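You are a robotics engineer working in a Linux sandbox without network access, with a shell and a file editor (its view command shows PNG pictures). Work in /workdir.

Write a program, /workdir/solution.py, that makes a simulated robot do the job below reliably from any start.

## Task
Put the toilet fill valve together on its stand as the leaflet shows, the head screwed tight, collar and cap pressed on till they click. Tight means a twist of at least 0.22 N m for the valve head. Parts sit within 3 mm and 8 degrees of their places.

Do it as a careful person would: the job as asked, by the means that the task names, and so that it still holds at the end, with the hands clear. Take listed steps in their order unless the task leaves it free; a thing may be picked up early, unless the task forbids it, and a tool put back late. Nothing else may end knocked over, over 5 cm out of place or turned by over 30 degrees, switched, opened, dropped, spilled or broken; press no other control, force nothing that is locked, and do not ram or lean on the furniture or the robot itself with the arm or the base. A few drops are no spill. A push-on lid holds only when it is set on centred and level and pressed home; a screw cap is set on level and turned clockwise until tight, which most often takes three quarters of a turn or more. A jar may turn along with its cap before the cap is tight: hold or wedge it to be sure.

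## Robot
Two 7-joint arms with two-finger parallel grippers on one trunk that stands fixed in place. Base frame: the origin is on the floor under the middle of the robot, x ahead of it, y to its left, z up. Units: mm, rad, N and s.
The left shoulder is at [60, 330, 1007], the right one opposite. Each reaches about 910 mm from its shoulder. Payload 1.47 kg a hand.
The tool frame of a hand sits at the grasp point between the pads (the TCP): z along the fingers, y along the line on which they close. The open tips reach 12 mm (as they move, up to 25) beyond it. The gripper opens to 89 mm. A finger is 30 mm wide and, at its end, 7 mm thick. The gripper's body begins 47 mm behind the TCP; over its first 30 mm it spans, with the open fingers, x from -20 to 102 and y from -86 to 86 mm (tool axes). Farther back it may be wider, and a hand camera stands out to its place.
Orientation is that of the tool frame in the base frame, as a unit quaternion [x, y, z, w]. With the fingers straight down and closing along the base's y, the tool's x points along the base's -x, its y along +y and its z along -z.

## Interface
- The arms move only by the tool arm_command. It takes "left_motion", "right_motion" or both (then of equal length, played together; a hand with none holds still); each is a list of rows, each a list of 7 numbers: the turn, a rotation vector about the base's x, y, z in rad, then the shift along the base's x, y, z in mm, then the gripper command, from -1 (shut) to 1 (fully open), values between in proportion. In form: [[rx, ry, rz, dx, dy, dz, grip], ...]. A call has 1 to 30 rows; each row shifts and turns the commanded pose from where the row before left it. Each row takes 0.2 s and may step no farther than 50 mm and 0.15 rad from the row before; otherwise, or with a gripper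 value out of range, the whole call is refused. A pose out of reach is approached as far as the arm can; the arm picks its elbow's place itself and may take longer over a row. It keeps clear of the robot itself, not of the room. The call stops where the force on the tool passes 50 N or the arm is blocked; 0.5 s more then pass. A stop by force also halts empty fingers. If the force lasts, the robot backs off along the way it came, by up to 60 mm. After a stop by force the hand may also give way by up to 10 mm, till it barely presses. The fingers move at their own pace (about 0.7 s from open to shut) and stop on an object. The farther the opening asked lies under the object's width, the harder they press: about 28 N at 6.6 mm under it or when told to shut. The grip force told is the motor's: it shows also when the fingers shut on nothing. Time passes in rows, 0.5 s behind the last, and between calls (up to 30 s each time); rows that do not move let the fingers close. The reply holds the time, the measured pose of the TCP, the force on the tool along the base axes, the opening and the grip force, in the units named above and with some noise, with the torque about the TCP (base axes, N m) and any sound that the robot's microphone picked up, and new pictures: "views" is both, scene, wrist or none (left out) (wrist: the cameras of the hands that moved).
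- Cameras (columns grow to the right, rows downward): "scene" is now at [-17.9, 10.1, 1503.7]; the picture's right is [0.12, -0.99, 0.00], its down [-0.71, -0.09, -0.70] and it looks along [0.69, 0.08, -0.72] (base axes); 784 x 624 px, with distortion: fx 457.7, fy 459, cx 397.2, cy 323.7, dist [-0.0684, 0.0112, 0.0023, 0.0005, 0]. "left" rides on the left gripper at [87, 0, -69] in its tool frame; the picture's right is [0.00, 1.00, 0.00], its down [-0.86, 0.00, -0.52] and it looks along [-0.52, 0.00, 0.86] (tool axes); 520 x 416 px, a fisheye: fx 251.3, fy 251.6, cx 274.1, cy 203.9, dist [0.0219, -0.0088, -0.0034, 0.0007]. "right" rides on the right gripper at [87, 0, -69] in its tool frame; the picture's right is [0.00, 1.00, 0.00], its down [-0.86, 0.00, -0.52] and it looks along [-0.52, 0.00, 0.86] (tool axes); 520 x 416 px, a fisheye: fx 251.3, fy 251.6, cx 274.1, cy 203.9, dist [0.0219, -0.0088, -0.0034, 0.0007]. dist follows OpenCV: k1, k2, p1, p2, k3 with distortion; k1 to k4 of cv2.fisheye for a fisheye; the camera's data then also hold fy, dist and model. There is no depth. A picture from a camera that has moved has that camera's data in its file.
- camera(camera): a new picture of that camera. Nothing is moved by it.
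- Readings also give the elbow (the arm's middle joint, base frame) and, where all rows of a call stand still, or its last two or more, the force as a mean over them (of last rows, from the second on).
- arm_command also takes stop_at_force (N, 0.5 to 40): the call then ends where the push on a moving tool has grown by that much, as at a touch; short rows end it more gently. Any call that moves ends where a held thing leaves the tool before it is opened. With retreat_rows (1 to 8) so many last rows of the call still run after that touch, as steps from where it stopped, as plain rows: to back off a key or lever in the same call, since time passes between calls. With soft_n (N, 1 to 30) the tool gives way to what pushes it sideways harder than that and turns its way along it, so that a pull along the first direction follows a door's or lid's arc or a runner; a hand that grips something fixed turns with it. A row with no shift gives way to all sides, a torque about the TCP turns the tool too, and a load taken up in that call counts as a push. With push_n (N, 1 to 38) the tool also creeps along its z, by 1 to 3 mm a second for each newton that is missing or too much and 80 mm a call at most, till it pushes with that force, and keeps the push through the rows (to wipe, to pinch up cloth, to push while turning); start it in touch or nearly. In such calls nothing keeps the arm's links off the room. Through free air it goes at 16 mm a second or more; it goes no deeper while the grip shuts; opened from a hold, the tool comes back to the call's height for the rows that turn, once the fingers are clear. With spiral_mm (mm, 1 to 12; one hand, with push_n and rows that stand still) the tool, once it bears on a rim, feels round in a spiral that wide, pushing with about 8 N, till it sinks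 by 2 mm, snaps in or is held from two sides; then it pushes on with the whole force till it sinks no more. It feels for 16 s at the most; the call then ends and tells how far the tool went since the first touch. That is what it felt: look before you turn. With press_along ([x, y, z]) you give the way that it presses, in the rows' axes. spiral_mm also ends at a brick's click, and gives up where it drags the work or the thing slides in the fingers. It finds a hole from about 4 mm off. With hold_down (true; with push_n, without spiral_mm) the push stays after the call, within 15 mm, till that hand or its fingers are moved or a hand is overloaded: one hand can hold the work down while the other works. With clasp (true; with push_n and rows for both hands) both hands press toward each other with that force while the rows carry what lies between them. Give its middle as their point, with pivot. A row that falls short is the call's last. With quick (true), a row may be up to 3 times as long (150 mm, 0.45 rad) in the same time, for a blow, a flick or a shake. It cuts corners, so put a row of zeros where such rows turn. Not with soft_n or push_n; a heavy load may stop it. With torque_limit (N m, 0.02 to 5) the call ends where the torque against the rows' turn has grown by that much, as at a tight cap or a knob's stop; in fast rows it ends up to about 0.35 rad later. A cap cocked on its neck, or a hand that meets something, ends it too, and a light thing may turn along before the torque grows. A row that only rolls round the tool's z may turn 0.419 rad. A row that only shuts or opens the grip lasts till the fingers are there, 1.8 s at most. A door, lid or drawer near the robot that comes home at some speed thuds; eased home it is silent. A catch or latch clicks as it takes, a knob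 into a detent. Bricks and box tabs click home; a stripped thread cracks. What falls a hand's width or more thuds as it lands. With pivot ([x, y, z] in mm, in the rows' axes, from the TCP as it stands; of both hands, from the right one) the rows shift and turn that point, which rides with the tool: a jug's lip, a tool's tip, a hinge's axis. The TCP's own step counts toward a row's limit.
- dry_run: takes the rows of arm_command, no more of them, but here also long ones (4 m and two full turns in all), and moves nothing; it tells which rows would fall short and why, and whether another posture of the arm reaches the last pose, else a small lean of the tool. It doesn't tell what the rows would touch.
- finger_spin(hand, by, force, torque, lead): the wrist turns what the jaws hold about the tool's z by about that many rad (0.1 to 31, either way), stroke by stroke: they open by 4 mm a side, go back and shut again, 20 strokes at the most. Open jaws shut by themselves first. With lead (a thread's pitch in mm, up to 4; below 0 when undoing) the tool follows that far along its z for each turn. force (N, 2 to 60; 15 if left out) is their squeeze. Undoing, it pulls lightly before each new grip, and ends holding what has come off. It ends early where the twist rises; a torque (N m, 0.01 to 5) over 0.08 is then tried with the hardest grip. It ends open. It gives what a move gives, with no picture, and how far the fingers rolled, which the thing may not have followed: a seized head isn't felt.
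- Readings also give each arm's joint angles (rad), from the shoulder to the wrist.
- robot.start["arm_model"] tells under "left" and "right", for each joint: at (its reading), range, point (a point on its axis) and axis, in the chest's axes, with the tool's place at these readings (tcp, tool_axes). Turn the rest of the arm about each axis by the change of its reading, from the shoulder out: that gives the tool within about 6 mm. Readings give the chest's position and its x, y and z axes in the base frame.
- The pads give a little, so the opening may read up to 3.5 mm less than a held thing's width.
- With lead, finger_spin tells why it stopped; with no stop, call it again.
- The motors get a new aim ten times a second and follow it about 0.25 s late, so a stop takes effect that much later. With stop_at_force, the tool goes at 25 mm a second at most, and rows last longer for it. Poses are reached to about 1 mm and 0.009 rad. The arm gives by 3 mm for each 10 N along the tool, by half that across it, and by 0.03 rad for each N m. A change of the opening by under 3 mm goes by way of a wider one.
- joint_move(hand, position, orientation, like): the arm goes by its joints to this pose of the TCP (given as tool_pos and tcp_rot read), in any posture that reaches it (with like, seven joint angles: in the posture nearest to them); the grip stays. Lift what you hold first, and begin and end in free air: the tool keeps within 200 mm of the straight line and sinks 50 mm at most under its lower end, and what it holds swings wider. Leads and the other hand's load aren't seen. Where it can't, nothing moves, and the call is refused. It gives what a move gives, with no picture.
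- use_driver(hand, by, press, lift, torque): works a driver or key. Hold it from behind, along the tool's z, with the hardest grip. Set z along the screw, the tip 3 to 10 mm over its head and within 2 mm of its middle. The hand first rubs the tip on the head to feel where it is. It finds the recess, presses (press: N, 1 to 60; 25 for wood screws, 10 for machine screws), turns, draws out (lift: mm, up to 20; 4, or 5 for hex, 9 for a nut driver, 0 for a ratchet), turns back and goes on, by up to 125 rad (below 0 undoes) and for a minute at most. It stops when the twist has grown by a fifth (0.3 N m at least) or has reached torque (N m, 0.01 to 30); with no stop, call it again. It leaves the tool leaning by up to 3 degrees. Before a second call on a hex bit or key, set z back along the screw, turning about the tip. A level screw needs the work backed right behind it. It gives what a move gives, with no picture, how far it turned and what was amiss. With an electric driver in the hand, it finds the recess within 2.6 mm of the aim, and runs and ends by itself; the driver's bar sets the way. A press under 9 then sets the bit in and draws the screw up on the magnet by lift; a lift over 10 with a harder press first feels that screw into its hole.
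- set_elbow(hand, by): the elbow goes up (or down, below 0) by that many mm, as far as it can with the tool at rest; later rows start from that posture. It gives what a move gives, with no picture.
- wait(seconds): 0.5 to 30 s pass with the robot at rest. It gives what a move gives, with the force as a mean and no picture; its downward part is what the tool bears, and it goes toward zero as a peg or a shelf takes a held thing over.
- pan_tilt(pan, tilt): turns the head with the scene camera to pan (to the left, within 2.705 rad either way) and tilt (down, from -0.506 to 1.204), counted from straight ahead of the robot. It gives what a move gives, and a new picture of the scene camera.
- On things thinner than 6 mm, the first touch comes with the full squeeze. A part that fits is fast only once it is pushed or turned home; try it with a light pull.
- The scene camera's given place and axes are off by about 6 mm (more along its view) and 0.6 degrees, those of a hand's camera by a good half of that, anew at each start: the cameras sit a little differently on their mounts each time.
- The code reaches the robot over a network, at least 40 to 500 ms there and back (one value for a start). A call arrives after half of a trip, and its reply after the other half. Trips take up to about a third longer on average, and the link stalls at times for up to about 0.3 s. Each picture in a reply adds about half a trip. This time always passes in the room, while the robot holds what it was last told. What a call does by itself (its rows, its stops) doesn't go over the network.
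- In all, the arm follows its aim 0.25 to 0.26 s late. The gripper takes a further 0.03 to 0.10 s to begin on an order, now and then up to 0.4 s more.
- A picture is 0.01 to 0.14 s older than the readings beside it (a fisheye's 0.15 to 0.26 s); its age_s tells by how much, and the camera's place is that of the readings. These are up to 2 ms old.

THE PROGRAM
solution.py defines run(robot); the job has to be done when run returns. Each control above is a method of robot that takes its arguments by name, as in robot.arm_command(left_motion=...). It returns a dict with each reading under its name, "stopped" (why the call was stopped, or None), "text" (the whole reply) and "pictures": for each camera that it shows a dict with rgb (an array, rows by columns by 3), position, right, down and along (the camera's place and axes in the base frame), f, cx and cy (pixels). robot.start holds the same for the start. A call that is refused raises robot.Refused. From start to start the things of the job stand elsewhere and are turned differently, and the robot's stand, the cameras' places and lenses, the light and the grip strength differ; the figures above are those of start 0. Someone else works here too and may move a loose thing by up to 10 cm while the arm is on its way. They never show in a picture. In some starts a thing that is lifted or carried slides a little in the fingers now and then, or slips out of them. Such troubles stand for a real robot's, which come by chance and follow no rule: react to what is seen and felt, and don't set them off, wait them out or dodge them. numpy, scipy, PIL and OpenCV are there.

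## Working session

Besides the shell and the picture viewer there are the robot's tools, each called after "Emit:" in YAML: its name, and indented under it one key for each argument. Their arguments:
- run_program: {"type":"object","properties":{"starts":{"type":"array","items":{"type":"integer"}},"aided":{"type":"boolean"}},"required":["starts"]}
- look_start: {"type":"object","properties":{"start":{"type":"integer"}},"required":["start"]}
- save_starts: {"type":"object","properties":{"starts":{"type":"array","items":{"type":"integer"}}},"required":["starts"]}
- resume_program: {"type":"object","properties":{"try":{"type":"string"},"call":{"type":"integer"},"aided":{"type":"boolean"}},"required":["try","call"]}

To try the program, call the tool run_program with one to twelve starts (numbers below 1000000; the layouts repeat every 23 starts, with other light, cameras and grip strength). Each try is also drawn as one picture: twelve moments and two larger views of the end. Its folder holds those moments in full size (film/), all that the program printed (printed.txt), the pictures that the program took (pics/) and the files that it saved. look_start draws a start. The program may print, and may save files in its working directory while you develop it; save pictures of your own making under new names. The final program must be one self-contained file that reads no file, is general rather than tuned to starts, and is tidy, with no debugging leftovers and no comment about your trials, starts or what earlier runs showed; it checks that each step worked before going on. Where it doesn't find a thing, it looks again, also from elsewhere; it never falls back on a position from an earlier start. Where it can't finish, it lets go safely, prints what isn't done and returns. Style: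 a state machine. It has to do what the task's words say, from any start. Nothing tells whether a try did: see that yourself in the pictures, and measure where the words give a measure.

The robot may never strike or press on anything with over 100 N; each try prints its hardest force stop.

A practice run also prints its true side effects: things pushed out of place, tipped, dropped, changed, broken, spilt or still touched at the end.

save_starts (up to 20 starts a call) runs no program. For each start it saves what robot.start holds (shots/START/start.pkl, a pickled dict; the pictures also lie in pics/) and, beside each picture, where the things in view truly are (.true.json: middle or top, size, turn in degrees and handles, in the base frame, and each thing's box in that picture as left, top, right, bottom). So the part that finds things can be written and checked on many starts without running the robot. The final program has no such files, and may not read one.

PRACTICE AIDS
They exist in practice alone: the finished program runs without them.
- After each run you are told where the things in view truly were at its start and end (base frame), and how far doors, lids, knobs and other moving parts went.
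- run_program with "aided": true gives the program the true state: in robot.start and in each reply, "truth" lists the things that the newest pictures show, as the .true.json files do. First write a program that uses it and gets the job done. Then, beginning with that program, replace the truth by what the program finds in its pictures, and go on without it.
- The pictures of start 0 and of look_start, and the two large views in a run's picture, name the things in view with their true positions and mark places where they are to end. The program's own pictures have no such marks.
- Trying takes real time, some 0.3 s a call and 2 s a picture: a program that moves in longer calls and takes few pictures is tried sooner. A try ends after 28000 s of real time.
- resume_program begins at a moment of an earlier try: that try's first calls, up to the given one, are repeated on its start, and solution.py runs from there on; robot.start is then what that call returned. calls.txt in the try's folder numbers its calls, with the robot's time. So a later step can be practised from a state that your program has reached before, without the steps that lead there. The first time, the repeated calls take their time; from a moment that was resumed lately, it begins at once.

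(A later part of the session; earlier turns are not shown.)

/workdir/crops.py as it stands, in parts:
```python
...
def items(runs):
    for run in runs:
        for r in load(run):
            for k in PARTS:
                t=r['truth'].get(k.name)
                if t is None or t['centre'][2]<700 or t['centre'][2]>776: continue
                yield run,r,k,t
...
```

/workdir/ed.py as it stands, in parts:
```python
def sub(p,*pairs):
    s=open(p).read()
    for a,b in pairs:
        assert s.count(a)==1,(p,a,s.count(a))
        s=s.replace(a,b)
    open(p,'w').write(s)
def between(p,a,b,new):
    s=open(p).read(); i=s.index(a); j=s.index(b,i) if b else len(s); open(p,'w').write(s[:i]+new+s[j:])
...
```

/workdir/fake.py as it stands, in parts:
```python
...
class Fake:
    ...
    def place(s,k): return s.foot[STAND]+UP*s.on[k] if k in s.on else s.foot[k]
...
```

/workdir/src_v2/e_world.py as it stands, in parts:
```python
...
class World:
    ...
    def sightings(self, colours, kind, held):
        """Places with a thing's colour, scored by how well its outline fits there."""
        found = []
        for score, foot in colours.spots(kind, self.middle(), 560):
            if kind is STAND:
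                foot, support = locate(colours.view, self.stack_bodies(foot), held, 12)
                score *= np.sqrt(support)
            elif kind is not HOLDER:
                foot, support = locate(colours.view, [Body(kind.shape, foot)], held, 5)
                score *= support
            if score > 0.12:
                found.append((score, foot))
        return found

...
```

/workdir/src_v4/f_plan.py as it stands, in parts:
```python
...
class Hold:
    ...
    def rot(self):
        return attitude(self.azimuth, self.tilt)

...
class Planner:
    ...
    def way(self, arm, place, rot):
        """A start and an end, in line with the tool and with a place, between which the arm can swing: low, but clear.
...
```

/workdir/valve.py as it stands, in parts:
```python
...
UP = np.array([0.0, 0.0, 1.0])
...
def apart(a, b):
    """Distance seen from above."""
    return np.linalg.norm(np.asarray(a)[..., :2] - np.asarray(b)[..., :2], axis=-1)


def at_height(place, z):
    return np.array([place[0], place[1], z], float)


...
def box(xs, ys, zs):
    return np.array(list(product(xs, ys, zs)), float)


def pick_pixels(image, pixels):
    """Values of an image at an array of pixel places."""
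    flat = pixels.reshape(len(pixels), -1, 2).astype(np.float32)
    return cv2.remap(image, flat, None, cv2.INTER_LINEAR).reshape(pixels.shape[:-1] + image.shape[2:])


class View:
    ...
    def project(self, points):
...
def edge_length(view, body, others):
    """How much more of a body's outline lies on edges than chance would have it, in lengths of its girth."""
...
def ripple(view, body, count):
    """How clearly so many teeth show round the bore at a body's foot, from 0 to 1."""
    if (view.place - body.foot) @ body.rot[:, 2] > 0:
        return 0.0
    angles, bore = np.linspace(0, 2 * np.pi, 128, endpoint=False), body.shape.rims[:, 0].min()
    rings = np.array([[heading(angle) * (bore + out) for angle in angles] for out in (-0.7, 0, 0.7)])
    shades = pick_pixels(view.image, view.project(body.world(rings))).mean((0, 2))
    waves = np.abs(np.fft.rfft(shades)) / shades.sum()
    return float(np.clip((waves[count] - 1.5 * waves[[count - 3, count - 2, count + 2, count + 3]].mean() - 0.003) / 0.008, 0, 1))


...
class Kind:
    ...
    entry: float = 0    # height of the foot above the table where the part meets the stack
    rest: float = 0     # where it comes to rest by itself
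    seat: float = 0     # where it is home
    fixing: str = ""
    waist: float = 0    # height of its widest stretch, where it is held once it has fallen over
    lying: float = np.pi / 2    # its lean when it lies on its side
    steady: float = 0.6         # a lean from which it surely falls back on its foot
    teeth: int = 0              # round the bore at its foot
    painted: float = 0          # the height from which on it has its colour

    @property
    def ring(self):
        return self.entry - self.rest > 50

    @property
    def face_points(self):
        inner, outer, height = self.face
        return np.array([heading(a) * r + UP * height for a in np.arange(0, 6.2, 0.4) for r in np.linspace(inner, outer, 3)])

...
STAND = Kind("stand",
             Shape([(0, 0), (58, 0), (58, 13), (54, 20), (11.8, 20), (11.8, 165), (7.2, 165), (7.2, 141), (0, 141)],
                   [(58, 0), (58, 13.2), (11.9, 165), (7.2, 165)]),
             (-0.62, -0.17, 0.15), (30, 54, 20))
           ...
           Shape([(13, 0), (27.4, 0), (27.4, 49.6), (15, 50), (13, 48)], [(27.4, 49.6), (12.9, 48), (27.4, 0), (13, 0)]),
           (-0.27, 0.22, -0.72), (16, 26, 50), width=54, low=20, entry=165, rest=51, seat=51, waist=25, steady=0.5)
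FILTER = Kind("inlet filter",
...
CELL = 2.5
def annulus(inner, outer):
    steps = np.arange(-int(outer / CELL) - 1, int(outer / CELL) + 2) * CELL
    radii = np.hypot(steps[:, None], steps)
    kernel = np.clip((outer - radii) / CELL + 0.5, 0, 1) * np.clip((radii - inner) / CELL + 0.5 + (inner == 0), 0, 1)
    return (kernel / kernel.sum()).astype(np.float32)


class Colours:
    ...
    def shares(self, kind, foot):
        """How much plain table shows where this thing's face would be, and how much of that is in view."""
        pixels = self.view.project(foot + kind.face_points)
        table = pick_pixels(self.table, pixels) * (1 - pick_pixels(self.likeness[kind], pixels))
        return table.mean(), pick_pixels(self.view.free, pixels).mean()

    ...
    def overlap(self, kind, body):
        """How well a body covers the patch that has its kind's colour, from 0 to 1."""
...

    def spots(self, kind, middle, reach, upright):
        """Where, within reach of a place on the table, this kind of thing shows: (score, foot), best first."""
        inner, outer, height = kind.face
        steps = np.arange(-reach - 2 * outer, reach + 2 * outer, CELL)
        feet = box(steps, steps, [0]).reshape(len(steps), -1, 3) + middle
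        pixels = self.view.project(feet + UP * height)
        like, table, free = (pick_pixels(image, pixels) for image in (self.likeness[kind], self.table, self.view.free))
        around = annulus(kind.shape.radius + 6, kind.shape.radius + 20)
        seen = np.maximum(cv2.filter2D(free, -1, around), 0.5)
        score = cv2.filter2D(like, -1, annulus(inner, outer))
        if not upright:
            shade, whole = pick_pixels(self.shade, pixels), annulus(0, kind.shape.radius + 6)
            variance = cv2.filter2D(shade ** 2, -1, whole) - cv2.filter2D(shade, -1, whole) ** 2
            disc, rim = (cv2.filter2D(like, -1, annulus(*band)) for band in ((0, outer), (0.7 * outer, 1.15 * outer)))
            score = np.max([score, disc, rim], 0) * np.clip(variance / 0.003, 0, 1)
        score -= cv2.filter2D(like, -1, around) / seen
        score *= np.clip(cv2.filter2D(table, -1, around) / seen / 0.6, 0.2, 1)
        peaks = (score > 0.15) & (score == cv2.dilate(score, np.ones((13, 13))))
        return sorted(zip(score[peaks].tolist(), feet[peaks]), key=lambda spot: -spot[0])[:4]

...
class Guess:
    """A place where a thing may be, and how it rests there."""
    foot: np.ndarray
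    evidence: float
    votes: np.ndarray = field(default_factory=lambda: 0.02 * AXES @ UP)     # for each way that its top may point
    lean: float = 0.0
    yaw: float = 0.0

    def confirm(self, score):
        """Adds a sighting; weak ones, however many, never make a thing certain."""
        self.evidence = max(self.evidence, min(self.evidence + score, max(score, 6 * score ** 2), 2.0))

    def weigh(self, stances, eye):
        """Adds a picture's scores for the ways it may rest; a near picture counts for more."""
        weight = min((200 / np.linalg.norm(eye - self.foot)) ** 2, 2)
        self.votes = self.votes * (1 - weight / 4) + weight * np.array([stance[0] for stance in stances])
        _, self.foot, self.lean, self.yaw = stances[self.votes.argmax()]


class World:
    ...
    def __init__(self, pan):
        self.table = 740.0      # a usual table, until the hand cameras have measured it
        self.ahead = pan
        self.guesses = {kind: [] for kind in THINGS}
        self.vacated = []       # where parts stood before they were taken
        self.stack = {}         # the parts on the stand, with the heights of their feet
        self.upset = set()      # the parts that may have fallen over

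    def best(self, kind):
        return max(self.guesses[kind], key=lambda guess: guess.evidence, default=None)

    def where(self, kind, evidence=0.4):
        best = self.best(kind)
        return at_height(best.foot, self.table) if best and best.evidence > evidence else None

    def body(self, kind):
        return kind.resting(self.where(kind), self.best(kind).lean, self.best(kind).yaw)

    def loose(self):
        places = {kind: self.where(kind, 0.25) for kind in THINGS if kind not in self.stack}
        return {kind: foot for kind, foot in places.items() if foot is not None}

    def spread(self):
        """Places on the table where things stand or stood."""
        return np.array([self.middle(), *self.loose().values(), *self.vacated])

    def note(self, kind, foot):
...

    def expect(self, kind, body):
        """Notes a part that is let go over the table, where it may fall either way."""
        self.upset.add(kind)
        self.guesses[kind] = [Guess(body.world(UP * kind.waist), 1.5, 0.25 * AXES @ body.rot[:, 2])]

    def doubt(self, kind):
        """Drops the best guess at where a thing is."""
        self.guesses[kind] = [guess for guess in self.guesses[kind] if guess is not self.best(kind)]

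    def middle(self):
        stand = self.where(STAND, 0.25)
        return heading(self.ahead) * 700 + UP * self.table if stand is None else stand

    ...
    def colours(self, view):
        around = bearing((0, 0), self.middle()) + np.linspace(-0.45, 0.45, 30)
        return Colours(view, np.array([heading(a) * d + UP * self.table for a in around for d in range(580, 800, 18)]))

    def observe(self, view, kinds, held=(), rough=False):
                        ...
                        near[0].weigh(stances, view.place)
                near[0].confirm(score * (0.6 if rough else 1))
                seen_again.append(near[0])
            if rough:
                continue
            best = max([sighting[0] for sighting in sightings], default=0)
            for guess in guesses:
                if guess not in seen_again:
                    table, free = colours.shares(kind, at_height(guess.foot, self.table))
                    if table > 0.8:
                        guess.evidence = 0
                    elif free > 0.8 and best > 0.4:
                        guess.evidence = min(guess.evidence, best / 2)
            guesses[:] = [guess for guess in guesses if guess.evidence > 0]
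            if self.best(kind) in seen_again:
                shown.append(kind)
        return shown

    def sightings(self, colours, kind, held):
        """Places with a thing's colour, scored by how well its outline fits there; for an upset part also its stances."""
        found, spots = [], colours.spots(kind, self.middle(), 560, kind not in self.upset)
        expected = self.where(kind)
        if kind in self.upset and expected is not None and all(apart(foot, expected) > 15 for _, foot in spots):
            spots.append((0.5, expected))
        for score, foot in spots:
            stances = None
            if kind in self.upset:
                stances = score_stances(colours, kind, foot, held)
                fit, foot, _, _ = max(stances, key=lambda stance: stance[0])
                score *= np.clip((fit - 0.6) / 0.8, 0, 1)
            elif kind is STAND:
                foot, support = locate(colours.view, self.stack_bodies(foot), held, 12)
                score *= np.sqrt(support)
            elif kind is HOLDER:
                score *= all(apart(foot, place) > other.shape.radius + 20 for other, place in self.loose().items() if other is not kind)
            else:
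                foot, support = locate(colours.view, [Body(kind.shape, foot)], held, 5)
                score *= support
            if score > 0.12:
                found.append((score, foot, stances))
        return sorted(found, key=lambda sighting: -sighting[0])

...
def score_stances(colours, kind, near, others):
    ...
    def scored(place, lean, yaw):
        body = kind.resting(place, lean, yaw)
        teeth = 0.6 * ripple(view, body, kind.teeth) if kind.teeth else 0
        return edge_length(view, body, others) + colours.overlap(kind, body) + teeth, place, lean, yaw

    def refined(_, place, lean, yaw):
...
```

```bash
cd /workdir; export OMP_NUM_THREADS=1; python - <<'EOF'
from ed import *
# ---------------- perception
sub(C,("    waves = np.abs(np.fft.rfft(shades)) / shades.sum()","    waves = np.abs(np.fft.rfft(shades)) / (shades.sum() + 1)"))
sub(D,("""    painted: float = 0          # the height from which on it has its colour
""","""    painted: float = 0          # the height from which on it has its colour
    reversible: bool = False    # whether both of its ends are alike
"""),
("seat=51, waist=25, steady=0.5)","seat=51, waist=25, steady=0.5,\n           reversible=True)"))
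between(D,"    def spots(self, kind, middle, reach, upright):",None,'''    def spots(self, kind, feet, upright):
        """Where on a grid of places this kind of thing shows: (score, foot)."""
        inner, outer, height = kind.face
        pixels = self.view.project(feet + UP * height)
        like, table, free = (pick_pixels(image, pixels) for image in (self.likeness[kind], self.table, self.view.free))
        around = annulus(kind.shape.radius + 6, kind.shape.radius + 20)
        seen = np.maximum(cv2.filter2D(free, -1, around), 0.5)
        score = cv2.filter2D(like, -1, annulus(inner, outer))
        if not upright:
            shade, whole = pick_pixels(self.shade, pixels), annulus(0, kind.shape.radius + 6)
            variance = cv2.filter2D(shade ** 2, -1, whole) - cv2.filter2D(shade, -1, whole) ** 2
            disc, rim = (cv2.filter2D(like, -1, annulus(*band)) for band in ((0, outer), (0.7 * outer, 1.15 * outer)))
            score = np.max([score, disc, rim], 0) * np.clip(variance / 0.003, 0, 1)
            table = np.maximum(table, pick_pixels(self.likeness[STAND], pixels))
        score -= cv2.filter2D(like, -1, around) / seen
        score *= np.clip(cv2.filter2D(table, -1, around) / seen / 0.6, 0.2, 1)
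        peaks = (score > 0.15) & (score == cv2.dilate(score, np.ones((13, 13))))
        return list(zip(score[peaks].tolist(), feet[peaks]))
''')
sub(E,("""    yaw: float = 0.0

    def confirm(self, score):
        \"\"\"Adds a sighting; weak ones, however many, never make a thing certain.\"\"\"
""","""    yaw: float = 0.0
    trust: float = 1.0      # less after each time that the place was tried in vain

    def confirm(self, score):
        \"\"\"Adds a sighting; weak ones, however many, never make a thing certain.\"\"\"
        score *= self.trust
"""),
("""        self.vacated = []       # where parts stood before they were taken
""","""        self.vacated = []       # where parts stood before they were touched
"""),
("""        self.upset = set()      # the parts that may have fallen over
""","""        self.upset = {}         # the parts that may have fallen over, with the places where they were last known
"""),
("""        return at_height(best.foot, self.table) if best and best.evidence > evidence else None
""","""        return self.grounded(kind, best.foot) if best and best.evidence > evidence else None

    def grounded(self, kind, places):
        \"\"\"The places below these where a thing comes to rest: on the table or, after a fall, on the stand's base.\"\"\"
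        _, outer, height = STAND.face
        on_base = kind in self.upset and apart(places, self.middle()) < outer
        return places * [1, 1, 0] + np.multiply.outer(self.table + height * on_base, UP)
"""),
("""        \"\"\"Places on the table where things stand or stood.\"\"\"
        return np.array([self.middle(), *self.loose().values(), *self.vacated])
""","""        \"\"\"Places on the table where things were set out, and so have room round them.\"\"\"
        return np.array([self.middle(), *(foot for kind, foot in self.loose().items() if kind not in self.upset), *self.vacated])
"""),
("""    def expect(self, kind, body):
        \"\"\"Notes a part that is let go over the table, where it may fall either way.\"\"\"
        self.upset.add(kind)
""","""    def disturb(self, kind, place):
        \"\"\"Notes that a part may fall over at a place.\"\"\"
        if kind not in self.upset and self.where(kind) is not None:
            self.vacated.append(self.where(kind))
        self.upset[kind] = at_height(place, self.table)

    def expect(self, kind, body):
        \"\"\"Notes a part that is let go over the table, where it may fall either way.\"\"\"
        self.disturb(kind, body.foot)
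"""),
("""        self.guesses[kind] = [guess for guess in self.guesses[kind] if guess is not self.best(kind)]
""","""        if best := self.best(kind):
            best.evidence, best.trust = 0, best.trust * 0.75
"""),
("""                    table, free = colours.shares(kind, at_height(guess.foot, self.table))""",
 """                    table, free = colours.shares(kind, self.grounded(kind, guess.foot))"""),
("guesses[:] = [guess for guess in guesses if guess.evidence > 0]","guesses[:] = [guess for guess in guesses if guess.evidence > 0 or guess.trust < 1]"),
("""        found, spots = [], colours.spots(kind, self.middle(), 560, kind not in self.upset)
        expected = self.where(kind)
        if kind in self.upset and expected is not None and all(apart(foot, expected) > 15 for _, foot in spots):
            spots.append((0.5, expected))
        for score, foot in spots:
""","""        found = []
        for score, foot in self.candidates(colours, kind):
"""),
("""    def sightings(self, colours, kind, held):
""","""    def candidates(self, colours, kind):
        \"\"\"The likeliest places for a thing, by its colour: (score, foot). A part that fell is rarely far off.\"\"\"
        steps = np.arange(-600, 600, CELL)
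        feet = self.grounded(kind, box(steps, steps, [0]).reshape(len(steps), -1, 3) + self.middle())
        spots = colours.spots(kind, feet, kind not in self.upset)
        if kind not in self.upset:
            return sorted(spots, key=lambda spot: -spot[0])[:4]
        spots = [(score * (0.6 + 0.4 * np.exp(-(apart(foot, self.upset[kind]) / 200) ** 2)), foot) for score, foot in spots]
        spots, expected = sorted(spots, key=lambda spot: -spot[0])[:6], self.where(kind)
        if expected is not None and all(apart(foot, expected) > 15 for _, foot in spots):
            spots.append((0.5, expected))
        return spots

    def sightings(self, colours, kind, held):
"""),
("""        teeth = 0.6 * ripple(view, body, kind.teeth) if kind.teeth else 0
        return edge_length(view, body, others) + colours.overlap(kind, body) + teeth, place, lean, yaw
""","""        score = edge_length(view, body, others) + colours.overlap(kind, body)
        if kind.teeth:
            score += 0.6 * ripple(view, body, kind.teeth) - 0.15 * (lean == np.pi)
        if kind.reversible and body.rot[:, 2] @ near < 0:
            score -= 1      # its end that is up, or away from the robot, counts as its top
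        return score, place, lean, yaw
"""))
sub(C,("""    return np.array(list(product(xs, ys, zs)), float)""","""    return np.stack(np.meshgrid(xs, ys, zs, indexing="ij"), -1).reshape(-1, 3).astype(float)"""))
EOF
sh build.sh; grep -n "upset\|vacated" src/f_plan.py src/g_job.py fake.py upset2.py views.py righttest.py | cut -c1-170; python crops.py cup 0,180 230 2 035_start4 035_start16 035_start9 035_start13
```

```text
src/f_plan.py:103:                height = max(kind.shape.height, 2 * kind.shape.radius * (kind in self.world.upset))
src/g_job.py:95:            self.world.upset.add(self.part)
src/g_job.py:182:        world.vacated.append(world.where(part))
src/g_job.py:192:        self.world.upset.add(self.part)
src/g_job.py:220:                    for way in self.planner.leavings(self.part, arm, arm.width, arm.load, tilt, self.world.vacated[-1])), None)
upset2.py:1:"""true and false candidates for fallen parts: python upset2.py NAMES [maxper]"""
upset2.py:17:            if not job.todo or not(t['tilt']>0 or k is job.part and k in W.upset): continue
upset2.py:21:            col=col or W.colours(view); W.upset.add(k); W.guesses[k]=[]
views.py:10:    job=devrun.loads(r['job']); job.world.__dict__.setdefault('upset',set()); arm=[a for a in job.arms if a.side==r['side']][0]
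righttest.py:11:        yaw=R.rng.uniform(-np.pi,np.pi); W.note(k,p); W.best(k).lean,W.best(k).yaw=lean,yaw; W.upset={k}; t0=time.time()
```

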